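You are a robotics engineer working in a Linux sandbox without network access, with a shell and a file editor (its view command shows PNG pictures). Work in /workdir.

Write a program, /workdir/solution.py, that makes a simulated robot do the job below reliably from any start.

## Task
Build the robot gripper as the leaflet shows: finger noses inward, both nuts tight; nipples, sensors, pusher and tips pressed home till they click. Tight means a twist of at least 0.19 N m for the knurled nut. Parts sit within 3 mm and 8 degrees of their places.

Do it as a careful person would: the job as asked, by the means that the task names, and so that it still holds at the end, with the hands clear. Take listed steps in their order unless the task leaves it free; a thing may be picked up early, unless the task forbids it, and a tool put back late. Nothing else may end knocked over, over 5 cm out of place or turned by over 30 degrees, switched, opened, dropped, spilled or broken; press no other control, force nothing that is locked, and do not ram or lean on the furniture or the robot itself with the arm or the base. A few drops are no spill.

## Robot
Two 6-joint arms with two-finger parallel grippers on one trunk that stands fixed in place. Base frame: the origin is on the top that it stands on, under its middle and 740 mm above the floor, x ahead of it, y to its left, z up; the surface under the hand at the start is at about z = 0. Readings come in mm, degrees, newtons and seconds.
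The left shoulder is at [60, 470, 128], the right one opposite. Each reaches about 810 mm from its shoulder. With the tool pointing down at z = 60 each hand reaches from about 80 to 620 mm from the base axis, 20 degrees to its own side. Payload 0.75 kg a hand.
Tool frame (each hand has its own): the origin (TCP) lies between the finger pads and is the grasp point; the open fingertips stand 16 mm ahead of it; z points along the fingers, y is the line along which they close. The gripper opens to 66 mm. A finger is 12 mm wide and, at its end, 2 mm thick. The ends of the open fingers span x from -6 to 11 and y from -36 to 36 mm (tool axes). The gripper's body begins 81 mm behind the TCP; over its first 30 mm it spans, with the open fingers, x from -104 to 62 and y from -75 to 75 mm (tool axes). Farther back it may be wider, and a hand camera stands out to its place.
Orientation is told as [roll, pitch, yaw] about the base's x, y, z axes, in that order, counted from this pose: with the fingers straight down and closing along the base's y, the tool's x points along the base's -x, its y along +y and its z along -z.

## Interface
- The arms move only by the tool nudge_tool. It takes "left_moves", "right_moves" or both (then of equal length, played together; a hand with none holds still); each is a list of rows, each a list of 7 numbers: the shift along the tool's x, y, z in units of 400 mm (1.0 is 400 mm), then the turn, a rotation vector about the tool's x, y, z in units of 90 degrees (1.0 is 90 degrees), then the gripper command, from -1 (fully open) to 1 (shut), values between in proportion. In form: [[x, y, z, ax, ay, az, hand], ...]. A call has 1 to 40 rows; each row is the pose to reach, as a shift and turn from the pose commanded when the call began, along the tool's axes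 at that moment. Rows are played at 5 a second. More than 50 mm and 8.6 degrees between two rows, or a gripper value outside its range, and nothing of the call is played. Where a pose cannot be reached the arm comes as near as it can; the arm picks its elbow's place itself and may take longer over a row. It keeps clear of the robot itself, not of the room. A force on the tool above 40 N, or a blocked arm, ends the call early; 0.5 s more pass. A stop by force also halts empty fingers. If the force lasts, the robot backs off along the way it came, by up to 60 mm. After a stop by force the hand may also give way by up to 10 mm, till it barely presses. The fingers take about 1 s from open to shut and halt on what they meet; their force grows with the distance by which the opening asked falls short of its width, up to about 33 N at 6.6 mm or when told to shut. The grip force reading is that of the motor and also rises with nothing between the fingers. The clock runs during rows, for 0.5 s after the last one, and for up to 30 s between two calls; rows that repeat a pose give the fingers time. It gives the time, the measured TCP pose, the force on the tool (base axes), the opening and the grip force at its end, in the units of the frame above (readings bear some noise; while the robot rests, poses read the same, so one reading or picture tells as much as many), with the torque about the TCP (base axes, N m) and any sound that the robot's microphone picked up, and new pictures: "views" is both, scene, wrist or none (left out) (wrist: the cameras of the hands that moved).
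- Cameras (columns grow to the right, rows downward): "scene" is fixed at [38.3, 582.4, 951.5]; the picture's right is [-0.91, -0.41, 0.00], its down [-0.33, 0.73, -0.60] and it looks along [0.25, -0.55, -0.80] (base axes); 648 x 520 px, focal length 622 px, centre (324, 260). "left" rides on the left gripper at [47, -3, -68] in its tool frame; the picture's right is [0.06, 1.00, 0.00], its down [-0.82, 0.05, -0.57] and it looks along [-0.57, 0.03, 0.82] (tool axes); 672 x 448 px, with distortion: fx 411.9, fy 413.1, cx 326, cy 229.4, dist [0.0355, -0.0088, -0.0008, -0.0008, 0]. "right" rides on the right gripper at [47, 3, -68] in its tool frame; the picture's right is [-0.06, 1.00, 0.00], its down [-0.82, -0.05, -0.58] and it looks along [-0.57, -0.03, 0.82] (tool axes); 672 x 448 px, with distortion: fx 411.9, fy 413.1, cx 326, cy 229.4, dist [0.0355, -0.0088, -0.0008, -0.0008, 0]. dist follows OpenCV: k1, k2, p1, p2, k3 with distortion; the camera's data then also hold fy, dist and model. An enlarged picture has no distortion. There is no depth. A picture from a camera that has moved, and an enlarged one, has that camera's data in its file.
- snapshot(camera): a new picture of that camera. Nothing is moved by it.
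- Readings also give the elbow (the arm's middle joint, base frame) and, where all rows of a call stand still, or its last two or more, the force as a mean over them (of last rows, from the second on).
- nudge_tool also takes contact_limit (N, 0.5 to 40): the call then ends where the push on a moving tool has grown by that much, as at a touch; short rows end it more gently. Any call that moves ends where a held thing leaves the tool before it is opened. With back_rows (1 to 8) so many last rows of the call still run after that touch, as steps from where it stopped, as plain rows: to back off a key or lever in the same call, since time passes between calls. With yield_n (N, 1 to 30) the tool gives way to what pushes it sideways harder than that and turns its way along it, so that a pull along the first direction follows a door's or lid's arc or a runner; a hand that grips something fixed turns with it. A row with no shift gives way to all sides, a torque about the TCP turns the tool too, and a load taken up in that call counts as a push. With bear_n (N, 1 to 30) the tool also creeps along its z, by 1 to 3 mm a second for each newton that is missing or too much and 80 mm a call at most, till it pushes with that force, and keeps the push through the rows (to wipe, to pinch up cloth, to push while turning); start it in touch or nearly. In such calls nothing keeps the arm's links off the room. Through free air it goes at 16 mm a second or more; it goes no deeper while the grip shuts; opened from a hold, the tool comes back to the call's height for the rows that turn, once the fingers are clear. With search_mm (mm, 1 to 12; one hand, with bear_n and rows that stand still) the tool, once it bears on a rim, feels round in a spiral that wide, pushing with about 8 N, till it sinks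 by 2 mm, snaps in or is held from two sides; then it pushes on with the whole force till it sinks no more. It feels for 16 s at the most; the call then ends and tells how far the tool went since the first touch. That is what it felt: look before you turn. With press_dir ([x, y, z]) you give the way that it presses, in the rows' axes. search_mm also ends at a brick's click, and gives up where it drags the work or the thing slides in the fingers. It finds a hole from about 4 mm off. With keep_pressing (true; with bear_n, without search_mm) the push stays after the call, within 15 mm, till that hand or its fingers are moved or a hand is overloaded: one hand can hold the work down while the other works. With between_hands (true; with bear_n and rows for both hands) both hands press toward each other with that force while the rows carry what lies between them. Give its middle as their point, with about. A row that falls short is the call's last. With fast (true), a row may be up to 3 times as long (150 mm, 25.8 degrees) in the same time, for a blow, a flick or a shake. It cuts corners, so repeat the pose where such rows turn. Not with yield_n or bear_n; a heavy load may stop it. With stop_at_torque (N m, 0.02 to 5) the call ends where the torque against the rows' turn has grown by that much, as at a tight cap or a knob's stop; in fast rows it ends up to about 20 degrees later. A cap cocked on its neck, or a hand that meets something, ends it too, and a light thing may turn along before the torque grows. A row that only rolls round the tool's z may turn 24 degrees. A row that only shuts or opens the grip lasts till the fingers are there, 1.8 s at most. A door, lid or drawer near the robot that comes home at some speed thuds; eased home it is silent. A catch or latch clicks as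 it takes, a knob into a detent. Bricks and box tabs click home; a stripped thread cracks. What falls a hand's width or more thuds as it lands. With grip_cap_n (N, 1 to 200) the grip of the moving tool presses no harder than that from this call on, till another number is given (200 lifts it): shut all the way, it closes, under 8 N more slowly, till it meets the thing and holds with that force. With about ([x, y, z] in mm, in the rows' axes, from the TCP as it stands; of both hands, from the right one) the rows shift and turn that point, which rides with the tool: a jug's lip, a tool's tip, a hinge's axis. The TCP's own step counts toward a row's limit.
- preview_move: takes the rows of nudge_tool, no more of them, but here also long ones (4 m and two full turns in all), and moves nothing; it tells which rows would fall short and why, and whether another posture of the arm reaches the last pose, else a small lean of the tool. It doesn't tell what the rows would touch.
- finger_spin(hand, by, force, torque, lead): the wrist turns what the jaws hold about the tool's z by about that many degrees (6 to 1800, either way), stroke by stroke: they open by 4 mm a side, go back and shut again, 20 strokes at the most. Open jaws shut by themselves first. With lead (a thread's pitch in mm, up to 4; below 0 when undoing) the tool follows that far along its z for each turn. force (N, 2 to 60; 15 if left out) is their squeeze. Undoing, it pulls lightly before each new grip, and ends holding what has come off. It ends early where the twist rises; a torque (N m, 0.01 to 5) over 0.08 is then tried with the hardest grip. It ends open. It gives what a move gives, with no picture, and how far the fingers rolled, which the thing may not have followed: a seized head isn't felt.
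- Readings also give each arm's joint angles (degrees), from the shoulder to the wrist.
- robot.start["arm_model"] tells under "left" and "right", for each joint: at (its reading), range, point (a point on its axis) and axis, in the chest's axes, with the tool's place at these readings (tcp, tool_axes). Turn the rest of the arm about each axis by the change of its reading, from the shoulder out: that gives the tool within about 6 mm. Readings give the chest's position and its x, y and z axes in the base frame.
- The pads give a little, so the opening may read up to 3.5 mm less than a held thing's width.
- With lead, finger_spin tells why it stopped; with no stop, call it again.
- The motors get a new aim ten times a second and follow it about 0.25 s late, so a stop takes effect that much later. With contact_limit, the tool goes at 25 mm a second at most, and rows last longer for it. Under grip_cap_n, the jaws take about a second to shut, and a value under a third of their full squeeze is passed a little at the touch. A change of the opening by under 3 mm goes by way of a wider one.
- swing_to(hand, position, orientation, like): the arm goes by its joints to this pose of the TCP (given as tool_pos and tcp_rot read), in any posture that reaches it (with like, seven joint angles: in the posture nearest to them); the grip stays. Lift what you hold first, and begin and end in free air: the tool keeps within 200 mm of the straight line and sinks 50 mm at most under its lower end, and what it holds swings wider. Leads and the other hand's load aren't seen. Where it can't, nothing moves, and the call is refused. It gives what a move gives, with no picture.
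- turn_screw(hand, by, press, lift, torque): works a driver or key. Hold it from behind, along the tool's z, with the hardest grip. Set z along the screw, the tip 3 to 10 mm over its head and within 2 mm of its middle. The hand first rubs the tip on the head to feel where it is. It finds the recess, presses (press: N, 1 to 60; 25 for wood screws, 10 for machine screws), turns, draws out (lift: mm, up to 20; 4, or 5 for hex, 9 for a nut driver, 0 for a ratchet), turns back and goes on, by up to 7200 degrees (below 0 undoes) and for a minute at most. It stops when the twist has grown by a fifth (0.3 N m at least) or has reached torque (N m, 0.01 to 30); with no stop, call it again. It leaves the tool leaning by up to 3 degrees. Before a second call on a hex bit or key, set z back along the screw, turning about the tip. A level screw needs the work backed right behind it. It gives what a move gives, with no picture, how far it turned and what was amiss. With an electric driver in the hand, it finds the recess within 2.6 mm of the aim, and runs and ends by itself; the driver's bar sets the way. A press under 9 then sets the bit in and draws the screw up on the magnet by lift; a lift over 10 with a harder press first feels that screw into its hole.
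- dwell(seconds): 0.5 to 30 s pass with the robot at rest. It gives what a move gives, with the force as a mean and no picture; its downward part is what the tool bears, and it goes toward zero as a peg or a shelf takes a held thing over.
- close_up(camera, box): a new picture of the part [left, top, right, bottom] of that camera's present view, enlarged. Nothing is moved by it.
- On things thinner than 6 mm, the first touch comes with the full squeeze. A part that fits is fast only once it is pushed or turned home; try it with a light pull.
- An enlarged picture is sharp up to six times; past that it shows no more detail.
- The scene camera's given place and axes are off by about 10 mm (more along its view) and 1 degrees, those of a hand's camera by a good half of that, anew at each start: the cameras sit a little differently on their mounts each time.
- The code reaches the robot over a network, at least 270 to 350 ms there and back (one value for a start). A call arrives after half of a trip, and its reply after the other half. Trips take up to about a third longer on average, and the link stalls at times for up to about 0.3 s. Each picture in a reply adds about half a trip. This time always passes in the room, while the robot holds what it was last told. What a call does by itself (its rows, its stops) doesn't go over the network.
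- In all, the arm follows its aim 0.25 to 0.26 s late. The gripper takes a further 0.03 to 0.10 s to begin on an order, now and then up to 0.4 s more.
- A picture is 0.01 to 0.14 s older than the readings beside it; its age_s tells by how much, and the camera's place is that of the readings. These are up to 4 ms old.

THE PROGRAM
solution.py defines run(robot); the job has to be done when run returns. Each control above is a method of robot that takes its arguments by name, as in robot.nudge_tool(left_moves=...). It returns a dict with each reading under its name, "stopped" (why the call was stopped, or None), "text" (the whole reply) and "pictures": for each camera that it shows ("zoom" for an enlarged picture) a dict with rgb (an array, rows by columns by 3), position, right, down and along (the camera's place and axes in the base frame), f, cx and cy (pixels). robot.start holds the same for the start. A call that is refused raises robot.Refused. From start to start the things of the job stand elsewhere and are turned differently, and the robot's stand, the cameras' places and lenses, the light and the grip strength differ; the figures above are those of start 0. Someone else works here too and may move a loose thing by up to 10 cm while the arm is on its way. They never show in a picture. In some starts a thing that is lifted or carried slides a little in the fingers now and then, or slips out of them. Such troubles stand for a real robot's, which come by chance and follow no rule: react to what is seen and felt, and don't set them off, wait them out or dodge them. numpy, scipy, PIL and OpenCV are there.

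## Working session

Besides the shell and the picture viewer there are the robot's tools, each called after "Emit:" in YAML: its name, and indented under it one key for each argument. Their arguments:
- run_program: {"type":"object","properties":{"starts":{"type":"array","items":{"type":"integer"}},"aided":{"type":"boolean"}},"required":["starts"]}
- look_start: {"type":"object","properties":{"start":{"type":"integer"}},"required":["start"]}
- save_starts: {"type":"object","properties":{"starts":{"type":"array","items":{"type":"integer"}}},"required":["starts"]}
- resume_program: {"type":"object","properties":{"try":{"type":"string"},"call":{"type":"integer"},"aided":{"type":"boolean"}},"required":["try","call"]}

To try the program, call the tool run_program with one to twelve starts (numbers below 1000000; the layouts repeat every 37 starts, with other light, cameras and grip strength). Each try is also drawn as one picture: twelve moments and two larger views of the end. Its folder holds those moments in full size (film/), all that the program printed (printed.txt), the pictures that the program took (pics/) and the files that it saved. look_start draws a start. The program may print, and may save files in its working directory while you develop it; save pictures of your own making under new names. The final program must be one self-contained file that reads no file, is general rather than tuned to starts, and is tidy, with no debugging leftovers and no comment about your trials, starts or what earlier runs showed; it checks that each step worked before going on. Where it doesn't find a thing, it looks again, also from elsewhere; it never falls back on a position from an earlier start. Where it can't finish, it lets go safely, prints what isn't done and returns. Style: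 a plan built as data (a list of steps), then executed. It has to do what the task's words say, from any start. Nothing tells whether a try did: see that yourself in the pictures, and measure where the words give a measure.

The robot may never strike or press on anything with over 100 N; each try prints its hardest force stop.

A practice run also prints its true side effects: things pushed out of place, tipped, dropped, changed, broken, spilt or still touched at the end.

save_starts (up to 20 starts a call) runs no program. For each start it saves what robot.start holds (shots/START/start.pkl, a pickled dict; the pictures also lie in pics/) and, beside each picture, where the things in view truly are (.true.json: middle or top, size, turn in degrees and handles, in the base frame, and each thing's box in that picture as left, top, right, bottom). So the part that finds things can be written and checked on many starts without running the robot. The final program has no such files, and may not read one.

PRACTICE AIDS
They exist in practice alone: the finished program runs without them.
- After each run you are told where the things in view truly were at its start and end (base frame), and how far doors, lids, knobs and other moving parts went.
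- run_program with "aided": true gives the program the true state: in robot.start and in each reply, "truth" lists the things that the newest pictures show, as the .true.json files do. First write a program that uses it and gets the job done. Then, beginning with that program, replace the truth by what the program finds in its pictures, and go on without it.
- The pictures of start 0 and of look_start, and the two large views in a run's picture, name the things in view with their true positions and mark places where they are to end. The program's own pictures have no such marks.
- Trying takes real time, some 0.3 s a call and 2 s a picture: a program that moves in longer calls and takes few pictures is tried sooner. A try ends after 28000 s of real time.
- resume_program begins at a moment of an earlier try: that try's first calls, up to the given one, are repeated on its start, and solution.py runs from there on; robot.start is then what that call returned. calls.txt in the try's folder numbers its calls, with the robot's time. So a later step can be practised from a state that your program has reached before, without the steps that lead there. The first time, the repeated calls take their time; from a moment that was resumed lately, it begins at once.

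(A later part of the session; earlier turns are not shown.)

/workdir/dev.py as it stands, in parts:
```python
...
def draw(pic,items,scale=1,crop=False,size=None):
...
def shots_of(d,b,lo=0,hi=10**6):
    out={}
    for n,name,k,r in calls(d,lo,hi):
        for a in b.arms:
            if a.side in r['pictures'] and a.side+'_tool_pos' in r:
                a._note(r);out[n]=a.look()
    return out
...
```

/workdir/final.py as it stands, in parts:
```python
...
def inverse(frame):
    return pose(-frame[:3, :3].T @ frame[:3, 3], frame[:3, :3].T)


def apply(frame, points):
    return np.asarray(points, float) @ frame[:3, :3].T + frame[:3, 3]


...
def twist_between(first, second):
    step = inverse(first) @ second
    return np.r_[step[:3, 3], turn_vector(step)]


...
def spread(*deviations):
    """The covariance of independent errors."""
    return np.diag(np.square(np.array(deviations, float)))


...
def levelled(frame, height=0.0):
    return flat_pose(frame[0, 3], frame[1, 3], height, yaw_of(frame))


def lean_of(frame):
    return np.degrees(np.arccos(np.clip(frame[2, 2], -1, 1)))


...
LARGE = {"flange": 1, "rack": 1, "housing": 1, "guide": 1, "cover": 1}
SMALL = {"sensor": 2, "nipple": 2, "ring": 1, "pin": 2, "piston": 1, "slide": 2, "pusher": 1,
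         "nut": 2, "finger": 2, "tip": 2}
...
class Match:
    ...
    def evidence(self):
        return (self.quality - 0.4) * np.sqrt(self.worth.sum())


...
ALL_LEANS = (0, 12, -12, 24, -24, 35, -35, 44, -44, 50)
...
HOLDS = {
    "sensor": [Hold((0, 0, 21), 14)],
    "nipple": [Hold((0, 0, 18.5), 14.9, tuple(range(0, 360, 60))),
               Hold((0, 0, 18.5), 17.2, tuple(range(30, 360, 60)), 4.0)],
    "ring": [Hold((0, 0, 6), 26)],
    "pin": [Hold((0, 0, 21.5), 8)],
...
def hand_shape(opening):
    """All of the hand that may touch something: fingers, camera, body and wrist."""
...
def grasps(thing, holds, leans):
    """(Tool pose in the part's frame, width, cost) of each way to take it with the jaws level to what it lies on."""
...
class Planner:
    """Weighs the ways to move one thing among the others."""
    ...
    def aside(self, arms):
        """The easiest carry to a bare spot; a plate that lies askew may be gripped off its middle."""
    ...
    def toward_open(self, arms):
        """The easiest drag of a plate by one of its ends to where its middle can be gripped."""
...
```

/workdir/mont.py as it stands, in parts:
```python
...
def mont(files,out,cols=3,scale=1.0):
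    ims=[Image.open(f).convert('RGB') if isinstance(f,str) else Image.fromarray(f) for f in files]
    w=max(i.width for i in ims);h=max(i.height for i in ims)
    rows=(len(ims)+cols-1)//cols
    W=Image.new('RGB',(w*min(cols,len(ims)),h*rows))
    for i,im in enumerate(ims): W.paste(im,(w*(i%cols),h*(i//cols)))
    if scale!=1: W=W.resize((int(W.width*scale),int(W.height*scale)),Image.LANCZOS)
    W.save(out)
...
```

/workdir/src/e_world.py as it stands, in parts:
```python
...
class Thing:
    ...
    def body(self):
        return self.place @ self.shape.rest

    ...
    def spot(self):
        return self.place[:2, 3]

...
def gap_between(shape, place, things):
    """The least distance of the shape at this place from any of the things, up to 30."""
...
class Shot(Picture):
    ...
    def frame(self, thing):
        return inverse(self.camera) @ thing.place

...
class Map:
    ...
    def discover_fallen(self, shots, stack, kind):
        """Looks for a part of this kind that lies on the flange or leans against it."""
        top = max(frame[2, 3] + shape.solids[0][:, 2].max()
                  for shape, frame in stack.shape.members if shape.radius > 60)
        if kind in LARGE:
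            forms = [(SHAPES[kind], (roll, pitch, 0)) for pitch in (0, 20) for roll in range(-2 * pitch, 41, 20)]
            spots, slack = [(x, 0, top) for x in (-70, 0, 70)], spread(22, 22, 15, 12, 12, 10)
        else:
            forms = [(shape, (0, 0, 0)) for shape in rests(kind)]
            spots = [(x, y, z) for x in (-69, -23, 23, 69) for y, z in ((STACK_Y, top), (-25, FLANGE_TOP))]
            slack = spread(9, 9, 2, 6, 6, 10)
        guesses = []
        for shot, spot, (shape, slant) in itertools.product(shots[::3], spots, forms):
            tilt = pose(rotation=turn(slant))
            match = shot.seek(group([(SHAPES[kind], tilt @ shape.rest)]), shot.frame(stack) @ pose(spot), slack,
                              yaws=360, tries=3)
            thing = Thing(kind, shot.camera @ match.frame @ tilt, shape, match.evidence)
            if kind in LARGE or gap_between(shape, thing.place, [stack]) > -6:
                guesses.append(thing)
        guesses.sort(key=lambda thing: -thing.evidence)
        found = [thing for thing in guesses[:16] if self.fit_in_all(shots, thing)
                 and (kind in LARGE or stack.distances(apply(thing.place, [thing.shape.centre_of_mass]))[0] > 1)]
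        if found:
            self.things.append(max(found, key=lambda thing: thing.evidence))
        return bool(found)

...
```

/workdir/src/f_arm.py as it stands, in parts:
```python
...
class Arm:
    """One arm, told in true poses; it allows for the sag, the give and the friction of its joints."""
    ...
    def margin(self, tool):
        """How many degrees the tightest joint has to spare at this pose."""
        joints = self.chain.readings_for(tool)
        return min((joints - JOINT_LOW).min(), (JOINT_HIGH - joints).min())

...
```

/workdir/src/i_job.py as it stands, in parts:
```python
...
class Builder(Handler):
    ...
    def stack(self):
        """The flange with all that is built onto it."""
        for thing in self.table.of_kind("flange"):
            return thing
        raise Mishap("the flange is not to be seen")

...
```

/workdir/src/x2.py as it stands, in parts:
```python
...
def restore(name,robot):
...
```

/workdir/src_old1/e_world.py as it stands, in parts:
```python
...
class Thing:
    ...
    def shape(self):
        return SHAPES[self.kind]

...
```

Emit:
run_program:
  starts: [92,94,96,77,81,58,44,54]
  aided: true

```text
start 92: the program ran to its end; ended at 633 s after 261 calls; force stops 0; side effects: none; picture: runs/077_start92/film.png
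truly, at the start (base frame, mm): gripper flange middle [303.0, -1.0, 37.0], turned -93.0 degrees; dowel pin middle [613.0, -380.0, 15.0], turned -152.0 degrees; dowel pin middle [189.0, -151.0, 15.0], turned 9.0 degrees; orange cushion ring middle [122.0, -71.0, 5.0], turned -88.0 degrees; yellow housing middle [488.0, 393.0, 12.0], turned -139.0 degrees; piston middle [248.0, -427.0, 24.0], turned 80.0 degrees; blue guide plate middle [351.0, 208.0, 7.0], turned -64.0 degrees; jaw slide middle [202.0, 119.0, 18.0], turned -140.0 degrees; jaw slide middle [414.0, -233.0, 18.0], turned -2.0 degrees; black cover plate middle [470.0, 154.0, 5.0], turned 96.0 degrees; gripper finger middle [628.0, -315.0, 24.0], turned 159.0 degrees; gripper finger middle [472.0, -136.0, 24.0], turned 140.0 degrees; brass hose nipple middle [387.0, -110.0, 17.0], turned 53.0 degrees; brass hose nipple middle [327.0, -404.0, 17.0], turned -4.0 degrees; green sensor middle [549.0, -281.0, 18.0], turned -99.0 degrees; green sensor middle [395.0, 74.0, 18.0], turned 44.0 degrees
truly, at the end (base frame, mm): gripper flange middle [303.0, -1.0, 37.0], turned -93.0 degrees; dowel pin middle [613.0, -380.0, 15.0], turned -152.0 degrees; orange cushion ring middle [122.0, -71.0, 5.0], turned -88.0 degrees; yellow housing middle [474.0, 542.0, 12.0], turned -142.0 degrees; piston middle [248.0, -427.0, 24.0], turned 80.0 degrees; blue guide plate middle [351.0, 208.0, 7.0], turned -64.0 degrees; jaw slide middle [202.0, 119.0, 18.0], turned -140.0 degrees; jaw slide middle [414.0, -233.0, 18.0], turned -2.0 degrees; black cover plate middle [470.0, 154.0, 5.0], turned 96.0 degrees; gripper finger middle [628.0, -315.0, 24.0], turned 159.0 degrees; brass hose nipple middle [301.0, -9.0, 23.0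], turned -32.0 degrees; brass hose nipple middle [272.0, 22.0, 21.0], turned 27.0 degrees; green sensor middle [265.0, 212.0, 18.0], turned 13.0 degrees; knurled nut middle [143.0, -345.0, 9.0], turned -166.0 degrees; white pusher middle [557.0, -448.0, 8.0], turned -88.0 degrees; red finger tip middle [542.0, -350.0, 10.0], turned 163.0 degrees
mount nipple: dropped on purpose

start 94: the program ran to its end; ended at 1089 s after 488 calls; force stops 0; side effects: gripper housing is still touched; picture: runs/077_start94/film.png
truly, at the start (base frame, mm): gripper flange middle [364.0, 112.0, 37.0], turned -92.0 degrees; dowel pin middle [199.0, -24.0, 15.0], turned 34.0 degrees; dowel pin middle [326.0, -169.0, 15.0], turned 116.0 degrees; yellow housing middle [152.0, 198.0, 12.0], turned -60.0 degrees; piston middle [428.0, -136.0, 24.0], turned -106.0 degrees; blue guide plate middle [291.0, 334.0, 7.0], turned 110.0 degrees; jaw slide middle [492.0, 169.0, 18.0], turned 39.0 degrees; jaw slide middle [135.0, -164.0, 18.0], turned -44.0 degrees; black cover plate middle [445.0, 431.0, 5.0], turned 104.0 degrees; gripper finger middle [505.0, -237.0, 24.0], turned -165.0 degrees; gripper finger middle [211.0, 61.0, 24.0], turned -156.0 degrees; brass hose nipple middle [155.0, 26.0, 17.0], turned 144.0 degrees; brass hose nipple middle [270.0, -204.0, 17.0], turned -148.0 degrees; green sensor middle [358.0, -316.0, 18.0], turned 20.0 degrees; green sensor middle [477.0, -79.0, 18.0], turned 125.0 degrees; knurled nut middle [479.0, -38.0, 9.0], turned -75.0 degrees
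truly, at the end (base frame, mm): gripper flange middle [363.0, 113.0, 37.0], turned -92.0 degrees; dowel pin middle [366.0, 59.0, 18.0], turned -1.0 degrees; orange cushion ring middle [194.0, -274.0, 5.0], turned -70.0 degrees; yellow housing middle [386.0, 112.0, 99.0], turned -92.0 degrees; piston middle [428.0, -136.0, 24.0], turned -106.0 degrees; blue guide plate middle [291.0, 334.0, 7.0], turned 110.0 degrees; jaw slide middle [492.0, 169.0, 18.0], turned 39.0 degrees; black cover plate middle [445.0, 431.0, 5.0], turned 104.0 degrees; gripper finger middle [211.0, 61.0, 24.0], turned -156.0 degrees; brass hose nipple middle [155.0, 26.0, 17.0], turned 144.0 degrees; green sensor middle [358.0, -316.0, 18.0], turned 20.0 degrees; green sensor middle [477.0, -79.0, 18.0], turned 125.0 degrees; knurled nut middle [479.0, -38.0, 9.0], turned -75.0 degrees; knurled nut middle [341.0, -228.0, 9.0], turned -13.0 degrees; white pusher middle [647.0, -163.0, 8.0], turned -94.0 degrees; red finger tip middle [419.0, -82.0, 10.0], turned -9.0 degrees
mount pin: dropped on purpose
mount housing: dropped on purpose
mount housing: the housing does not go in
mount housing: the part slipped out of the fingers
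mount housing: the housing does not go in
mount housing: the housing does not go in

start 96: the program ran to its end; ended at 687 s after 416 calls; force stops 0; side effects: none; picture: runs/077_start96/film.png
truly, at the start (base frame, mm): gripper flange middle [289.0, 25.0, 37.0], turned -82.0 degrees; dowel pin middle [194.0, 84.0, 15.0], turned -64.0 degrees; dowel pin middle [307.0, -194.0, 15.0], turned -84.0 degrees; orange cushion ring middle [183.0, -385.0, 5.0], turned 62.0 degrees; yellow housing middle [290.0, 231.0, 12.0], turned 72.0 degrees; piston middle [428.0, 108.0, 24.0], turned -149.0 degrees; blue guide plate middle [146.0, 275.0, 7.0], turned 76.0 degrees; jaw slide middle [273.0, -490.0, 18.0], turned -151.0 degrees; jaw slide middle [135.0, 22.0, 18.0], turned -132.0 degrees; black cover plate middle [441.0, 294.0, 5.0], turned -84.0 degrees; gripper finger middle [474.0, -213.0, 24.0], turned 170.0 degrees; gripper finger middle [301.0, -318.0, 24.0], turned 24.0 degrees; brass hose nipple middle [142.0, -36.0, 17.0], turned -12.0 degrees; brass hose nipple middle [394.0, -347.0, 17.0], turned 89.0 degrees; green sensor middle [548.0, -175.0, 18.0], turned -121.0 degrees; green sensor middle [464.0, -360.0, 18.0], turned -79.0 degrees
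truly, at the end (base frame, mm): gripper flange middle [288.0, 24.0, 37.0], turned -82.0 degrees; dowel pin middle [178.0, 106.0, 4.0], turned -145.0 degrees; orange cushion ring middle [183.0, -385.0, 5.0], turned 62.0 degrees; yellow housing middle [310.0, 27.0, 26.0], turned 98.0 degrees; blue guide plate middle [346.0, 197.0, 7.0], turned 108.0 degrees; jaw slide middle [273.0, -490.0, 18.0], turned -151.0 degrees; jaw slide middle [135.0, 22.0, 18.0], turned -132.0 degrees; black cover plate middle [441.0, 294.0, 5.0], turned -84.0 degrees; gripper finger middle [474.0, -213.0, 24.0], turned 170.0 degrees; gripper finger middle [301.0, -318.0, 24.0], turned 24.0 degrees; brass hose nipple middle [134.0, 56.0, 9.0], turned 45.0 degrees; brass hose nipple middle [254.0, 40.0, 21.0], turned 158.0 degrees; green sensor middle [548.0, -175.0, 18.0], turned -121.0 degrees; green sensor middle [464.0, -360.0, 18.0], turned -79.0 degrees; knurled nut middle [152.0, -307.0, 9.0], turned 100.0 degrees; white pusher middle [394.0, -17.0, 8.0], turned 10.0 degrees
mount nipple: dropped on purpose
mount housing: the housing is not where it was
mount housing: dropped on purpose
mount guide: dropped on purpose
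mount guide: the guide is not where it was
mount guide: the guide is not where it was
mount guide: the guide is not where it was
mount guide: the guide is not where it was
mount guide: the guide is not where it was
mount guide: the guide is not where it was

start 77: the program ran to its end; ended at 396 s after 185 calls; force stops 0; side effects: none; picture: runs/077_start77/film.png
truly, at the start (base frame, mm): gripper flange middle [338.0, 98.0, 37.0], turned -101.0 degrees; dowel pin middle [560.0, -278.0, 15.0], turned 158.0 degrees; orange cushion ring middle [313.0, -296.0, 5.0], turned 159.0 degrees; yellow housing middle [92.0, 256.0, 12.0], turned 169.0 degrees; piston middle [382.0, -138.0, 24.0], turned 13.0 degrees; blue guide plate middle [289.0, 323.0, 7.0], turned 86.0 degrees; jaw slide middle [240.0, 87.0, 18.0], turned 80.0 degrees; jaw slide middle [464.0, -176.0, 18.0], turned 101.0 degrees; black cover plate middle [426.0, 364.0, 5.0], turned -99.0 degrees; gripper finger middle [275.0, -212.0, 24.0], turned -148.0 degrees; gripper finger middle [445.0, 131.0, 24.0], turned -149.0 degrees; brass hose nipple middle [163.0, 44.0, 17.0], turned -178.0 degrees; brass hose nipple middle [462.0, 203.0, 17.0], turned -16.0 degrees; green sensor middle [146.0, -268.0, 18.0], turned -71.0 degrees; green sensor middle [506.0, -202.0, 18.0], turned -112.0 degrees; knurled nut middle [192.0, -236.0, 9.0], turned 10.0 degrees
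truly, at the end (base frame, mm): gripper flange middle [338.0, 98.0, 37.0], turned -101.0 degrees; dowel pin middle [193.0, -287.0, 15.0], turned 100.0 degrees; orange cushion ring middle [314.0, 82.0, 19.0], turned -168.0 degrees; yellow housing middle [92.0, 256.0, 12.0], turned 169.0 degrees; piston middle [382.0, -138.0, 24.0], turned 13.0 degrees; blue guide plate middle [289.0, 323.0, 7.0], turned 86.0 degrees; jaw slide middle [240.0, 87.0, 18.0], turned 80.0 degrees; jaw slide middle [464.0, -176.0, 18.0], turned 101.0 degrees; black cover plate middle [426.0, 364.0, 5.0], turned -99.0 degrees; gripper finger middle [275.0, -212.0, 24.0], turned -148.0 degrees; gripper finger middle [445.0, 131.0, 24.0], turned -149.0 degrees; brass hose nipple middle [163.0, 44.0, 17.0], turned -178.0 degrees; brass hose nipple middle [462.0, 203.0, 17.0], turned -16.0 degrees; knurled nut middle [192.0, -236.0, 9.0], turned 10.0 degrees; knurled nut middle [336.0, -208.0, 9.0], turned 23.0 degrees; white pusher middle [450.0, 39.0, 8.0], turned 19.0 degrees
mount ring: dropped on purpose
mount ring: no ring is there to be taken
mount ring: no ring is there to be taken

start 81: the program ran to its end; ended at 706 s after 329 calls; force stops 0; side effects: none; picture: runs/077_start81/film.png
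truly, at the start (base frame, mm): gripper flange middle [202.0, -85.0, 37.0], turned 124.0 degrees; dowel pin middle [376.0, -20.0, 15.0], turned 171.0 degrees; dowel pin middle [90.0, -359.0, 15.0], turned -82.0 degrees; orange cushion ring middle [279.0, -484.0, 5.0], turned 140.0 degrees; yellow housing middle [138.0, 212.0, 12.0], turned 152.0 degrees; piston middle [432.0, -411.0, 24.0], turned 85.0 degrees; blue guide plate middle [311.0, 157.0, 7.0], turned -100.0 degrees; jaw slide middle [121.0, -241.0, 18.0], turned 88.0 degrees; jaw slide middle [393.0, -86.0, 18.0], turned 168.0 degrees; black cover plate middle [427.0, 123.0, 5.0], turned 62.0 degrees; gripper finger middle [331.0, -71.0, 24.0], turned -100.0 degrees; gripper finger middle [371.0, -311.0, 24.0], turned 22.0 degrees; brass hose nipple middle [627.0, -318.0, 17.0], turned -88.0 degrees; brass hose nipple middle [347.0, -442.0, 17.0], turned 100.0 degrees; green sensor middle [458.0, -307.0, 18.0], turned -49.0 degrees; green sensor middle [237.0, -459.0, 18.0], turned 178.0 degrees
truly, at the end (base frame, mm): gripper flange middle [202.0, -86.0, 37.0], turned 124.0 degrees; dowel pin middle [376.0, -20.0, 15.0], turned 171.0 degrees; dowel pin middle [90.0, -359.0, 15.0], turned -82.0 degrees; orange cushion ring middle [279.0, -484.0, 5.0], turned 140.0 degrees; yellow housing middle [183.0, -98.0, 26.0], turned 124.0 degrees; piston middle [432.0, -411.0, 24.0], turned 85.0 degrees; blue guide plate middle [147.0, -144.0, 23.0], turned -56.0 degrees; jaw slide middle [121.0, -241.0, 18.0], turned 88.0 degrees; jaw slide middle [393.0, -86.0, 18.0], turned 168.0 degrees; black cover plate middle [427.0, 123.0, 5.0], turned 62.0 degrees; gripper finger middle [331.0, -71.0, 24.0],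 turned -100.0 degrees; gripper finger middle [371.0, -311.0, 24.0], turned 22.0 degrees; brass hose nipple middle [240.0, -85.0, 21.0], turned 67.0 degrees; brass hose nipple middle [215.0, -52.0, 22.0], turned 133.0 degrees; green sensor middle [458.0, -307.0, 18.0], turned -49.0 degrees; green sensor middle [237.0, -459.0, 18.0], turned 178.0 degrees
mount nipple: dropped on purpose
mount housing: dropped on purpose
mount guide: dropped on purpose
mount guide: no guide is there to be taken
mount guide: no guide is there to be taken

start 58: the program ran to its end; ended at 859 s after 358 calls; force stops 0; side effects: none; picture: runs/077_start58/film.png
truly, at the start (base frame, mm): gripper flange middle [359.0, 124.0, 37.0], turned -85.0 degrees; dowel pin middle [268.0, 108.0, 15.0], turned -132.0 degrees; dowel pin middle [250.0, -6.0, 15.0], turned 21.0 degrees; orange cushion ring middle [454.0, -134.0, 5.0], turned -134.0 degrees; yellow housing middle [146.0, 220.0, 12.0], turned 112.0 degrees; piston middle [346.0, -215.0, 24.0], turned -6.0 degrees; blue guide plate middle [324.0, 378.0, 7.0], turned -126.0 degrees; jaw slide middle [236.0, 215.0, 18.0], turned -173.0 degrees; jaw slide middle [225.0, 63.0, 18.0], turned -40.0 degrees; black cover plate middle [455.0, 355.0, 5.0], turned -90.0 degrees; gripper finger middle [296.0, -284.0, 24.0], turned 33.0 degrees; gripper finger middle [89.0, -68.0, 24.0], turned -128.0 degrees; brass hose nipple middle [509.0, -53.0, 17.0], turned 111.0 degrees; brass hose nipple middle [291.0, 256.0, 17.0], turned 74.0 degrees; green sensor middle [453.0, -227.0, 18.0], turned 115.0 degrees; green sensor middle [368.0, -126.0, 18.0], turned 66.0 degrees
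truly, at the end (base frame, mm): gripper flange middle [359.0, 124.0, 37.0], turned -85.0 degrees; dowel pin middle [344.0, 144.0, 18.0], turned -169.0 degrees; orange cushion ring middle [454.0, -134.0, 5.0], turned -134.0 degrees; yellow housing middle [380.0, 127.0, 26.0], turned -85.0 degrees; piston middle [346.0, -215.0, 24.0], turned -6.0 degrees; blue guide plate middle [381.0, 125.0, 45.0], turned 95.0 degrees; jaw slide middle [226.0, 212.0, 18.0], turned -167.0 degrees; jaw slide middle [225.0, 63.0, 18.0], turned -40.0 degrees; black cover plate middle [277.0, 175.0, 15.0], turned -76.0 degrees; gripper finger middle [296.0, -284.0, 24.0], turned 33.0 degrees; gripper finger middle [89.0, -68.0, 24.0], turned -128.0 degrees; brass hose nipple middle [509.0, -53.0, 17.0], turned 111.0 degrees; green sensor middle [453.0, -227.0, 18.0], turned 115.0 degrees; green sensor middle [368.0, -126.0, 18.0], turned 66.0 degrees; knurled nut middle [357.0, -342.0, 9.0], turned 60.0 degrees; knurled nut middle [501.0, -196.0, 9.0], turned 170.0 degrees
mount pin: dropped on purpose
mount housing: dropped on purpose
mount guide: dropped on purpose
mount cover: dropped on purpose
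mount cover: no cover is there to be taken
mount cover: no cover is there to be taken

start 44: the program ran to its end; ended at 506 s after 210 calls; force stops 0; side effects: none; picture: runs/077_start44/film.png
truly, at the start (base frame, mm): gripper flange middle [202.0, -85.0, 37.0], turned 124.0 degrees; dowel pin middle [376.0, -20.0, 15.0], turned 171.0 degrees; dowel pin middle [90.0, -359.0, 15.0], turned -82.0 degrees; orange cushion ring middle [279.0, -484.0, 5.0], turned 140.0 degrees; yellow housing middle [138.0, 212.0, 12.0], turned 152.0 degrees; piston middle [432.0, -411.0, 24.0], turned 85.0 degrees; blue guide plate middle [311.0, 157.0, 7.0], turned -100.0 degrees; jaw slide middle [121.0, -241.0, 18.0], turned 88.0 degrees; jaw slide middle [393.0, -86.0, 18.0], turned 168.0 degrees; black cover plate middle [427.0, 123.0, 5.0], turned 62.0 degrees; gripper finger middle [331.0, -71.0, 24.0], turned -100.0 degrees; gripper finger middle [371.0, -311.0, 24.0], turned 22.0 degrees; brass hose nipple middle [627.0, -318.0, 17.0], turned -88.0 degrees; brass hose nipple middle [347.0, -442.0, 17.0], turned 100.0 degrees; green sensor middle [458.0, -307.0, 18.0], turned -49.0 degrees; green sensor middle [237.0, -459.0, 18.0], turned 178.0 degrees
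truly, at the end (base frame, mm): gripper flange middle [202.0, -85.0, 37.0], turned 124.0 degrees; dowel pin middle [376.0, -20.0, 15.0], turned 171.0 degrees; dowel pin middle [90.0, -359.0, 15.0], turned -82.0 degrees; orange cushion ring middle [279.0, -484.0, 5.0], turned 140.0 degrees; yellow housing middle [138.0, 212.0, 12.0], turned 152.0 degrees; piston middle [432.0, -411.0, 24.0], turned 85.0 degrees; blue guide plate middle [311.0, 157.0, 7.0], turned -100.0 degrees; jaw slide middle [121.0, -241.0, 18.0], turned 88.0 degrees; jaw slide middle [393.0, -86.0, 18.0], turned 168.0 degrees; black cover plate middle [427.0, 123.0, 5.0], turned 62.0 degrees; gripper finger middle [331.0, -71.0, 24.0], turned -100.0 degrees; gripper finger middle [371.0, -311.0, 24.0], turned 22.0 degrees; brass hose nipple middle [183.0, -72.0, 23.0], turned 116.0 degrees; green sensor middle [458.0, -307.0, 18.0], turned -49.0 degrees; green sensor middle [237.0, -459.0, 18.0], turned 178.0 degrees; knurled nut middle [327.0, -398.0, 9.0], turned 68.0 degrees
mount nipple: dropped on purpose
mount nipple: the nipple is not where it was
mount nipple: no nipple is there to be taken
mount nipple: no nipple is there to be taken

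start 54: the program ran to its end; ended at 722 s after 323 calls; force stops 0; side effects: none; picture: runs/077_start54/film.png
truly, at the start (base frame, mm): gripper flange middle [277.0, 15.0, 37.0], turned 50.0 degrees; dowel pin middle [421.0, 5.0, 15.0], turned 68.0 degrees; dowel pin middle [469.0, -182.0, 15.0], turned 26.0 degrees; orange cushion ring middle [481.0, 17.0, 5.0], turned -5.0 degrees; yellow housing middle [134.0, 213.0, 12.0], turned -145.0 degrees; piston middle [296.0, -347.0, 24.0], turned 166.0 degrees; blue guide plate middle [331.0, 288.0, 7.0], turned -112.0 degrees; jaw slide middle [419.0, 86.0, 18.0], turned -80.0 degrees; jaw slide middle [168.0, -189.0, 18.0], turned -146.0 degrees; black cover plate middle [519.0, 302.0, 5.0], turned -155.0 degrees; gripper finger middle [523.0, -325.0, 24.0], turned -175.0 degrees; gripper finger middle [396.0, -232.0, 24.0], turned 87.0 degrees; brass hose nipple middle [358.0, -179.0, 17.0], turned -51.0 degrees; brass hose nipple middle [225.0, -311.0, 17.0], turned -41.0 degrees; green sensor middle [213.0, -236.0, 18.0], turned 162.0 degrees; green sensor middle [408.0, -82.0, 18.0], turned -123.0 degrees
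truly, at the end (base frame, mm): gripper flange middle [276.0, 15.0, 37.0], turned 50.0 degrees; dowel pin middle [481.0, -191.0, 4.0], turned 24.0 degrees; orange cushion ring middle [260.0, 29.0, 19.0], turned 164.0 degrees; yellow housing middle [260.0, 28.0, 26.0], turned -130.0 degrees; piston middle [296.0, -347.0, 24.0], turned 166.0 degrees; blue guide plate middle [234.0, 78.0, 14.0], turned -130.0 degrees; jaw slide middle [424.0, 88.0, 18.0], turned -66.0 degrees; jaw slide middle [168.0, -189.0, 18.0], turned -146.0 degrees; black cover plate middle [519.0, 302.0, 5.0], turned -155.0 degrees; gripper finger middle [523.0, -325.0, 24.0], turned -175.0 degrees; gripper finger middle [396.0, -232.0, 24.0], turned 87.0 degrees; brass hose nipple middle [358.0, -179.0, 17.0], turned -51.0 degrees; brass hose nipple middle [225.0, -311.0, 17.0], turned -41.0 degrees; green sensor middle [213.0, -236.0, 18.0], turned 162.0 degrees; green sensor middle [497.0, -99.0, 7.0], turned 7.0 degrees; knurled nut middle [587.0, -354.0, 9.0], turned 27.0 degrees
mount ring: dropped on purpose
mount housing: dropped on purpose
mount guide: dropped on purpose
mount guide: no guide is there to be taken
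mount guide: no guide is there to be taken
```

```bash
cd /workdir && for d in runs/077_*; do echo "#### $d"; grep -E "DROP|looked|!!|CRASH|DONE|FAILED|STOPPED|LOOSE|HEARD|TRUE|TRUTH odd.*tilt [1-9]" $d/log.txt | grep -v "on purpose" | sed 's/array//g; s/flange \[.*//' | cut -c1-140; done
```

```text
#### runs/077_start44
DROP 73 nipple [-27.55 0.32 38.59]
77 TRUTH odd nipple [183. -72. 23.] yaw 116.0 tilt 90
83 looked round once ['nipple'] [('nipple', ([ 628., -316.])), ('flange', ([201., -86.]))]
95 looked over 6 [] [('nipple', ([ 628. , -315.7, 16.5]), 0, 0, 3.0), ('nipple', ([182.9, -72.8, 23.3]), 27, 91, 4.2)]
99 TRUTH odd nipple [ 680. -313. 9.] yaw -83.0 tilt 95
!! 99 the nipple is not where it was [ 623.39 -322.8 65.96] 237.5
108 looked round [] [('nipple', ([184., -76.]), 91), ('nipple', ([ 683., -309.]), 90), ('flange', ([201., -86.]), 0)]
!! 124 no nipple is there to be taken [ 402.98 -228.44 234.25] 252.8
132 looked round ['nipple'] [('nipple', ([ 682., -310.]), 90), ('flange', ([201., -86.]), 0)]
140 looked round ['nipple'] [('nipple', ([ 682., -310.]), 90), ('flange', ([201., -86.]), 0)]
148 looked round ['nipple'] [('nipple', ([ 682., -310.]), 90), ('flange', ([201., -86.]), 0)]
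157 looked round ['nipple'] [('nipple', ([ 682., -310.]), 90), ('flange', ([201., -86.]), 0)]
165 looked round ['nipple'] [('nipple', ([ 682., -310.]), 90), ('flange', ([201., -86.]), 0)]
173 looked round ['nipple'] [('nipple', ([ 682., -310.]), 90), ('flange', ([201., -86.]), 0)]
181 looked round ['nipple'] [('nipple', ([ 682., -310.]), 90), ('flange', ([201., -86.]), 0)]
194 looked over 6 [] [('nipple', ([ 681.8, -310. , 7.4]), 0, 90, 1.6), ('nipple', ([182.8, -72.7, 23.7]), 27, 91, 4.2)]
!! 210 no nipple is there to be taken [161.71 -82.78 199.11] 453.6
STOPPED
#### runs/077_start54
DROP 100 ring [-22.91 15.48 43.59]
111 looked round once ['ring'] [('flange', ([273., 14.]))]
124 looked over 6 [] [('ring', ([245.3, 9.3, 20.8]), 2, 2, 3.8)]
TRUE ring [-0.2 0. 0. ] 0 144.0 
DROP 168 housing [ 45.09 3.96 174.35]
171 TRUTH odd pin [ 481. -191. 4.] yaw 24.0 tilt 90
171 TRUTH odd sensor [497. -99. 7.] yaw 7.0 tilt 90
178 looked round once ['sensor'] [('housing', ([425., -55.])), ('flange', ([274., 14.]))]
TRUE housing [-1. -0.6 0. ] 0 -180.0 
DROP 221 guide [ 15.43 31.15 179.6 ]
222 HEARD thud
224 TRUTH odd guide [234. 78. 14.] yaw -130.0 tilt 19
231 looked round once ['guide', 'sensor'] [('flange', ([274., 13.]))]
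244 looked over 6 [] [('guide', ([231. , 77.6, 13.5]), 19, 19, 9.1)]
!! 244 no guide is there to be taken [257.89 -13.5 198.6 ] 532.3
253 looked round ['guide', 'sensor'] [('flange', ([274., 13.]), 0)]
262 looked round ['guide', 'sensor'] [('flange', ([274., 13.]), 0)]
271 looked round ['guide', 'sensor'] [('flange', ([274., 13.]), 0)]
280 looked round ['guide', 'sensor'] [('flange', ([274., 13.]), 0)]
289 looked round ['guide', 'sensor'] [('flange', ([274., 13.]), 0)]
298 looked round ['guide', 'sensor'] [('flange', ([274., 13.]), 0)]
309 looked round ['guide', 'sensor'] [('flange', ([274., 13.]), 0)]
322 looked over 6 [] [('guide', ([231.3, 77.5, 14.1]), 19, 19, 8.9)]
!! 322 no guide is there to be taken [257.29 -13.2 198.7 ] 721.3
STOPPED
#### runs/077_start58
DROP 72 pin [-39.13 -13.5 38.63]
76 TRUTH odd pin [344. 144. 18.] yaw -168.0 tilt 90
82 looked round once ['pin'] [('pin', ([251., -9.])), ('flange', ([363., 119.]))]
94 looked over 6 [] [('pin', ([251.4, -9.3, 15. ]), 0, 0, 1.9), ('pin', ([347.8, 139.2, 19.8]), 1, 90, 2.9)]
TRUE pin [-0.2 0.8 0. ] 0 97.0 
DROP 122 housing [ 60.08 -11.04 107.73]
123 HEARD thud
126 TRUTH odd housing [354. 62. 28.] yaw 95.0 tilt 4
132 looked round once ['housing', 'tip'] [('flange', ([363., 118.]))]
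144 looked over 6 [] [('housing', ([356.5, 57. , 28.8]), 4, 4, 8.1)]
TRUE housing [-1.2 -0.8 0. ] 0 0.0 
DROP 192 guide [ 39.89 19.74 109.58]
196 TRUTH odd guide [385. 94. 69.] yaw 96.0 tilt 16
202 looked round once ['guide', 'pin'] [('flange', ([362., 120.]))]
214 looked over 6 [] [('guide', ([387.5, 88.9, 69.8]), 17, 17, 10.3)]
TRUE guide [0.9 0. 0. ] 0 -180.0 
DROP 262 cover [-56.43 18.21 113.45]
266 TRUTH odd cover [277. 175. 15.] yaw -76.0 tilt 158
266 TRUTH odd nipple [272. 257. 8.] yaw 91.0 tilt 90
272 looked round once ['cover', 'nipple', 'slide'] [('flange', ([363., 118.]))]
284 looked over 6 [] []
!! 284 no cover is there to be taken [341.79 90.94 198.83] 641.0
292 looked round ['cover', 'nipple', 'slide'] [('flange', ([363., 118.]), 0)]
301 looked round ['cover', 'nipple', 'slide'] [('flange', ([363., 118.]), 0)]
310 looked round ['cover', 'nipple'] [('flange', ([363., 118.]), 0)]
319 looked round ['cover', 'nipple'] [('flange', ([363., 118.]), 0)]
327 looked round ['cover', 'nipple'] [('flange', ([363., 118.]), 0)]
337 looked round ['cover', 'nipple'] [('flange', ([363., 118.]), 0)]
345 looked round ['cover', 'nipple'] [('flange', ([363., 118.]), 0)]
358 looked over 6 [] []
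!! 358 no cover is there to be taken [341.59 91.05 199.13] 858.8
STOPPED
#### runs/077_start77
DROP 89 ring [ 22.54 -19.35 40.99]
99 looked round once ['ring'] [('flange', ([336., 100.]))]
111 looked over 6 [] [('ring', ([310.9, 83.8, 17.3]), 9, 9, 3.3)]
!! 111 no ring is there to be taken [319.03 82.98 198.63] 249.8
119 looked round ['ring'] [('flange', ([336., 100.]), 0)]
128 looked round ['ring'] [('flange', ([336., 100.]), 0)]
137 looked round ['ring'] [('flange', ([336., 100.]), 0)]
146 looked round ['ring'] [('flange', ([336., 100.]), 0)]
154 looked round ['ring'] [('flange', ([336., 100.]), 0)]
164 looked round ['ring'] [('flange', ([336., 100.]), 0)]
172 looked round ['ring'] [('flange', ([336., 100.]), 0)]
185 looked over 6 [] [('ring', ([311.2, 84.2, 17. ]), 3, 3, 3.2)]
!! 185 no ring is there to be taken [318.93 82.68 198.61] 396.0
STOPPED
#### runs/077_start81
DROP 73 nipple [ 6.93 -4.51 34.08]
77 TRUTH odd nipple [214. -56. 22.] yaw 140.0 tilt 91
84 looked round once ['nipple'] [('nipple', ([ 628., -315.])), ('flange', ([201., -86.]))]
97 looked over 6 [] [('nipple', ([ 628.1, -315.3, 16.5]), 0, 0, 2.3), ('nipple', ([213.9, -56.6, 23. ]), 12, 92, 3.2)]
TRUE nipple [-0.2 0.5 0.5] 0 -60.0 
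DROP 147 housing [ 5.07 -6.6 172.53]
148 HEARD pop, thud
150 TRUTH odd housing [204. -76. 36.] yaw 124.0 tilt 19
157 looked round once ['housing', 'nipple'] [('flange', ([202., -86.]))]
169 looked over 6 [] [('housing', ([203.5, -77.1, 35.9]), 19, 19, 8.7)]
TRUE housing [ 0.7 0.5 -0. ] 0 0.0 
DROP 233 guide [-24.1 32.01 181.44]
237 TRUTH odd guide [ 147. -144. 23.] yaw -56.0 tilt 90
243 looked round once ['guide', 'nipple'] [('flange', ([201., -86.]))]
255 looked over 6 [] []
!! 255 no guide is there to be taken [ 184.07 -103.49 199.51] 541.9
263 looked round ['guide', 'nipple'] [('flange', ([201., -86.]), 0)]
272 looked round ['guide', 'nipple'] [('flange', ([201., -86.]), 0)]
281 looked round ['guide', 'nipple'] [('flange', ([201., -86.]), 0)]
290 looked round ['guide', 'nipple'] [('flange', ([201., -86.]), 0)]
299 looked round ['guide', 'nipple'] [('flange', ([201., -86.]), 0)]
308 looked round ['guide', 'nipple'] [('flange', ([201., -86.]), 0)]
316 looked round ['guide', 'nipple'] [('flange', ([201., -86.]), 0)]
329 looked over 6 [] []
!! 329 no guide is there to be taken [ 184.97 -103.78 199.33] 705.5
STOPPED
#### runs/077_start92
DROP 73 nipple [ 32.54 -16.95 33.66]
77 TRUTH odd nipple [301. -9. 23.] yaw -32.0 tilt 90
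84 looked round once ['nipple'] [('nipple', ([ 333., -402.])), ('flange', ([306., -0.]))]
97 looked over 6 [] [('nipple', ([ 333.3, -402.5, 16.5]), 0, 0, 3.8), ('nipple', ([303.8, -7.9, 26.2]), 28, 91, 4.0)]
TRUE nipple [-0.3 -0.2 0.5] 0 120.0 
FAILED
#### runs/077_start94
DROP 72 pin [24.32 -4.77 35.31]
76 TRUTH odd pin [357. 70. 18.] yaw -3.0 tilt 90
82 looked round once ['pin'] [('pin', ([ 322., -169.])), ('flange', ([361., 112.]))]
94 looked over 6 [] [('pin', ([ 322.1, -168.7, 15. ]), 0, 0, 1.6), ('pin', ([354.1, 70.8, 20.8]), 1, 91, 2.7)]
TRUE pin [0.2 0.6 0. ] 0 173.0 
DROP 139 housing [-37.42 -12.69 107.16]
143 TRUTH odd pin [362. 65. 18.] yaw 1.0 tilt 88
143 TRUTH odd housing [356. 153. 29.] yaw -96.0 tilt 3
149 looked round once ['housing', 'pin'] [('flange', ([361., 111.]))]
161 looked over 6 [] [('housing', ([352.9, 153.4, 28.7]), 3, 3, 8.8)]
!! 260 the housing does not go in [382.1 105.98 112.24] 588.4
279 looked round [] [('housing', ([ 99., 144.]), 0), ('flange', ([361., 112.]), 0)]
!! 288 the part slipped out of the fingers [ 95.46 138.61 70.21] 641.7
298 looked round [] [('housing', ([100., 145.]), 0), ('flange', ([361., 112.]), 0)]
!! 382 the housing does not go in [382.68 106.68 111.57] 852.4
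401 looked round [] [('housing', ([100., 142.]), 0), ('flange', ([360., 112.]), 0)]
457 TRUTH odd pin [365. 59. 18.] yaw -1.0 tilt 87
!! 488 the housing does not go in [382.99 106.31 116.38] 1089.2
STOPPED
#### runs/077_start96
DROP 72 nipple [ -4.37 -24.42 32.1 ]
76 TRUTH odd nipple [282. 0. 23.] yaw 52.0 tilt 90
83 looked round once ['nipple'] [('nipple', ([ 392., -348.])), ('flange', ([287., 24.]))]
96 looked over 6 [] [('nipple', ([ 392.3, -347.9, 16.5]), 0, 0, 3.3), ('nipple', ([280.9, -0.6, 24.5]), 11, 90, 4.4)]
TRUE nipple [0.4 0.6 0.5] 0 -120.0 
!! 119 the housing is not where it was [288.51 228.94 67.86] 269.8
128 looked round [] [('housing', ([241., 252.]), 0), ('flange', ([288., 23.]), 0)]
DROP 136 housing [-42.9 23.81 172.96]
137 HEARD thud
139 TRUTH odd pin [178. 106. 4.] yaw -145.0 tilt 90
139 TRUTH odd housing [310. 59. 65.] yaw 96.0 tilt 28
139 TRUTH odd nipple [134. 56. 9.] yaw 45.0 tilt 90
147 looked round once ['housing'] [('flange', ([288., 23.]))]
159 looked over 6 [] [('housing', ([309.4, 57.8, 66. ]), 29, 29, 9.7)]
TRUE housing [0.1 0.2 0. ] 0 -180.0 
DROP 210 guide [-46.16 20.54 180.13]
211 HEARD thud
213 TRUTH odd guide [384. 86. 7.] yaw 109.0 tilt 180
221 looked round once [] [('guide', ([384., 86.])), ('flange', ([287., 24.]))]
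!! 265 the guide is not where it was [346.7 194.79 59.45] 531.1
268 TRUTH odd guide [346. 197. 7.] yaw 108.0 tilt 180
274 looked round [] [('guide', ([346., 196.]), 0), ('flange', ([287., 24.]), 0)]
!! 276 the guide is not where it was [345.29 198.77 59.25] 554.1
285 looked round [] [('guide', ([346., 196.]), 0), ('flange', ([287., 24.]), 0)]
!! 287 the guide is not where it was [344.72 196.19 60.79] 576.3
296 looked round [] [('guide', ([346., 196.]), 0), ('flange', ([287., 24.]), 0)]
!! 330 the guide is not where it was [345.84 191.5 59.97] 611.2
339 looked round [] [('guide', ([346., 196.]), 0), ('flange', ([287., 24.]), 0)]
!! 373 the guide is not where it was [346.91 195.17 61.02] 647.1
382 looked round [] [('guide', ([346., 196.]), 0), ('flange', ([287., 24.]), 0)]
!! 416 the guide is not where it was [344.48 196.78 60.04] 686.6
STOPPED
```

```bash
cd /workdir && grep -E "^## " runs/077_start92/log.txt | cut -c1-130 | head -8; grep -E "^## " runs/068_start92/log.txt | grep -E "DRAG|housing" | cut -c1-130; grep -E "PRESS|snap" runs/077_start81/log.txt | cut -c1-130; python3 - <<'E'
def sub(f,a,b):
    s=open(f).read(); assert s.count(a)==1,(f,a,s.count(a)); open(f,'w').write(s.replace(a,b))
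W='src/e_world.py'
sub(W,'''            spots, slack = [(x, 0, top) for x in (-70, 0, 70)], spread(22, 22, 15, 12, 12, 10)
''','''            spots = [(x, y, z) for x in (-70, 0, 70) for y, z in ((-70, 12), (0, top), (70, 12))]
            slack = spread(18, 18, 15, 12, 12, 10)
''')
sub(W,'''            if kind in LARGE or gap_between(shape, thing.place, [stack]) > -6:
''','''            if kind in SMALL:
                thing.place = levelled(thing.place, spot[2])
            if kind in LARGE or gap_between(shape, thing.place, [stack]) > -6:
''')
E
cat > tf.py <<'E'
from dev import *
import dev,time
Arm.is_held_off=lambda s,t:False
ims=[]
for arg in sys.argv[2:]:
    s,n,kind=arg.split(':');n=int(n);d=f'077_start{s}'
    b=restore(f'runs/{d}/o{n}.pkl',None);b.table.index={c:np.arange(18)+18*i for i,c in enumerate(b.table.chains)}
    shots=list(shots_of(d,b,n+1,n+14).values())[:6];t=time.time()
    dev.log2=(lambda *a:0) if len(sys.argv)>3 else print
    ok=b.table.discover_fallen(shots,b.stack,kind);print('==',arg,ok,round(time.time()-t))
    h=b.table.things[-1]
    ims+=[draw(x,[(h.shape,x.frame(h))]*ok+[(b.stack.shape,x.frame(b.stack))],2,ok,500) for x in shots[::3]]
    if not ok: continue
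    P=Planner(b.table,h);print(apply(inverse(b.stack.place)@h.place,h.shape.middle),h.place[2,3].round(1),round(lean_of(h.place)),round(lean_of(h.body)),h.evidence.round(1))
    print([(round(c*12),round(gap_between(hand_shape(w+14),h.body@g,P.obstacles),1),round(max(a.margin(h.body@g) for a in b.arms))) for g,w,c in grasps(h,HOLDS[kind],ALL_LEANS)][:24])
    c=P.aside(b.arms);print('aside',c and round(c.cost,1))
    if not c and kind in LARGE:
        c=P.toward_open(b.arms);print('open',c and (round(c.cost,1),twist_between(h.place,c.goal.place)))
mont(ims,sys.argv[1],4,0.75)
E
python3 tf.py /tmp/a.png 77:99:ring 44:83:nipple 58:82:pin 81:84:nipple 92:84:nipple 94:82:pin 96:83:nipple 54:111:ring > /tmp/o1 2>&1 & python3 tf.py /tmp/b.png 58:272:cover 54:231:guide > /tmp/o2 2>&1; wait; cat /tmp/o1 /tmp/o2
```

```text
## 63 nipple 0 [ 391. -108.] right direct cost 3.5 lean 0 joints [ 48. 33. 80. 0. 67. -97.] [66. 43. 61. 0. 76. 8.]
## 97 nipple 0 [ 333. -402.] right direct cost 3.2 lean 0 joints [ 14. -0. 132. 0. 49. -13.] [66. 43. 61. 0. 76. 8.]
## 115 ASIDE sensor [398. 76.] left [266. 216.]
## 131 DRAW OUT housing left [ 0. 15. 0. 0. 0. 0.] 4.720858709283809 lean 0 [-71.5 -0. 27.5] [-1. 0. 0.]
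## 141 DRAW OUT housing left [ 7.5 12.99 0. 0. 0. 0. ] 4.660284887899337 lean 0 [76.5 -0. 27.5] [-1. -0. 0.]
## 151 DRAW OUT housing left [ 7.5 12.99 0. 0. 0. 0. ] 4.61430913539912 lean 0 [76.5 -0. 27.5] [-1. -0. 0.]
## 161 DRAW OUT housing left [ 7.5 12.99 0. 0. 0. 0. ] 4.5830500494646484 lean 0 [76.5 0. 27.5] [-1. 0. 0.]
## 171 DRAW OUT housing left [12.99 7.5 0. 0. 0. 0. ] 4.558424089582272 lean 0 [76.5 -0. 27.5] [-1. -0. 0.]
## 196 housing 0 [489. 396.] left direct cost 2.7 lean 0 joints [-10. 24. 96. 0. 60. -51.] [ -60. 42. 61. 0. 77. -148.]
134 r pressed 8 miss [ 0.6 0.3 -0.2] [ 0.5 -0.9 0.1] F [0.2, 1.0, 8.8] open 15.5 snap
## 169 PRESS nipple -21 None
## 187 PRESS nipple -21 4.194640528846694
194 r pressed 8 miss [-0.1 -0.6 -1. ] [ 0.3 -0.2 3.2] F [1.4, 4.6, 13.8] open 15.5 snap
== 77:99:ring True 5
[ 20.29 -21.4   17.4 ] 12.4 1 1 3.2
[(0, 0.7, 39), (0, 0.8, 38), (0, 0.8, 38), (0, 0.9, 38), (0, 1.0, 38), (0, 0.9, 38), (0, 0.8, 39), (0, -1.6, 39), (0, -1.5, 39), (0, -1.0, 39), (0, -1.5, 39), (0, 0.7, 39), (0, 0.7, 38), (0, 0.8, 22), (0, 0.8, 7), (0, 0.9, -10), (0, 1.0, 5), (0, 0.9, 20), (0, 0.8, 35), (0, 0.7, 39), (0, -1.5, 39), (0, -1.0, 39), (0, -1.6, 39), (0, 0.7, 39)]
aside 10.2
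== 44:83:nipple True 6
[21.19  7.5  23.3 ] 16.7 27 91 4.2
[(48, -1.9, 32), (48, -1.9, 31), (60, -2.8, 24), (60, -2.6, 36), (60, -2.5, 36), (60, -2.6, 23), (72, -2.8, 21), (72, -2.7, 39), (72, -2.7, 39), (72, -2.7, 21), (83, -2.7, 30), (83, -11.1, 41), (83, -11.4, 41), (83, -2.7, 30), (92, -2.7, 28), (92, -8.9, 41), (92, -7.3, 41), (92, -2.0, 30)]
aside None
== 58:82:pin True 2
[-21.51 -13.24  19.8 ] 15.8 0 90 2.8
[(0, 4.5, 42), (0, 4.5, 20), (12, 4.3, 38), (12, 4.5, 15), (12, 4.5, 35), (12, 4.2, 29), (24, 4.5, 27), (24, -0.1, 25)]
aside 2.9
== 81:84:nipple True 5
[ 16.67 -26.78  22.96] 15.7 12 92 3.2
[(48, -2.6, 30), (48, 1.5, 38), (60, 0.5, 34), (60, -4.8, 43), (60, -4.8, 22), (60, 0.7, 33), (72, 0.6, 24), (72, -4.8, 29), (72, -4.8, 28), (72, 0.6, 24), (83, 0.6, 22), (83, -4.8, 18), (83, -4.8, 17), (83, 0.6, 21), (92, 0.6, 24), (92, -4.8, 14), (92, -2.4, 14), (92, -3.5, 24)]
aside None
== 92:84:nipple True 6
[ 7.96 -2.24 25.89] 19.6 32 91 4.1
[(48, -0.3, 23), (48, -0.3, 21), (60, -1.4, 9), (60, -1.0, 28), (60, -0.9, 34), (60, -1.0, 8), (72, -14.5, 2), (72, -1.0, 35), (72, -1.0, 27), (72, -1.1, 2), (83, -14.6, 10), (83, -1.0, 32), (83, -1.0, 31), (83, -1.1, 10), (92, -4.3, 10), (92, -1.0, 17), (92, -0.4, 16), (92, -4.3, 11)]
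aside None
== 94:82:pin True 4
[41.42 -5.1  20.81] 16.8 0 90 2.7
[(0, 5.4, 29), (0, 5.4, 34), (12, 2.9, 24), (12, 5.4, 39), (12, 5.4, 38), (12, -1.4, 27), (24, 5.2, 30), (24, -7.2, 21)]
aside 2.7
== 96:83:nipple True 7
[23.19 -9.72 24.5 ] 17.2 11 90 4.4
[(48, 3.5, 18), (48, 3.5, 31), (60, 2.5, 20), (60, 2.5, 36), (60, 2.7, 15), (60, 2.6, 21), (72, 1.0, 21), (72, 2.5, 19), (72, 2.5, 18), (72, 2.4, 21), (83, -1.7, 21), (83, 2.5, 6), (83, 2.5, 5), (83, -0.7, 20), (92, -0.7, 20), (92, 2.5, 3), (92, 3.3, 3), (92, -0.7, 19)]
aside 7.4
== 54:111:ring True 3
[-21.59  17.9   20.75] 15.8 2 2 3.8
[(0, 4.0, 33), (0, 3.9, 33), (0, 3.8, 33), (0, 3.8, 27), (0, 3.8, 28), (0, 2.5, 28), (0, -2.1, 28), (0, -3.0, 28), (0, -3.1, 33), (0, -2.6, 33), (0, 1.8, 33), (0, 3.9, 32), (0, 4.0, 32), (0, 3.9, 32), (0, 3.8, 32), (0, 3.7, 32), (0, 3.2, 32), (0, 1.9, 32), (0, -3.1, 32), (0, -2.6, 32), (0, -3.0, 32), (0, -1.4, 32), (0, 2.4, 32), (0, 4.2, 32)]
aside 3.2
== 58:272:cover True 35
[-59.   -77.33  15.95] 11.9 23 23 8.2
[(0, 10.0, 41), (0, 9.6, 0), (12, 10.1, 26), (12, 8.8, -2), (12, 9.7, 47), (12, 10.3, 3), (24, 9.1, 9), (24, 8.7, 16), (24, 9.1, 39), (24, 9.8, 8), (35, 8.7, -11), (35, 6.9, 13), (35, 2.0, 27), (35, 9.8, -11), (44, 9.3, -11), (44, -5.8, 4), (44, -8.3, 17), (44, 9.5, -11)]
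aside 1.8
== 54:231:guide True 39
[21.1  74.95 13.54] 6.9 19 19 9.1
[(0, -2.6, 24), (0, -2.6, 24), (12, -2.9, 29), (12, -2.9, 15), (12, -3.2, 15), (12, -3.3, 36), (24, -3.6, 23), (24, -3.6, 14), (24, -3.8, 14), (24, -4.0, 41), (35, -7.8, 28), (35, -4.1, 21), (35, -7.5, 22), (35, -8.5, 35), (44, -3.9, 28), (44, -8.9, 16), (44, -8.9, 27), (44, -3.9, 29)]
aside None
open (11.3, array([-15.  ,  25.98,   0.  ,   0.  ,   0.  ,   0.  ]))
```

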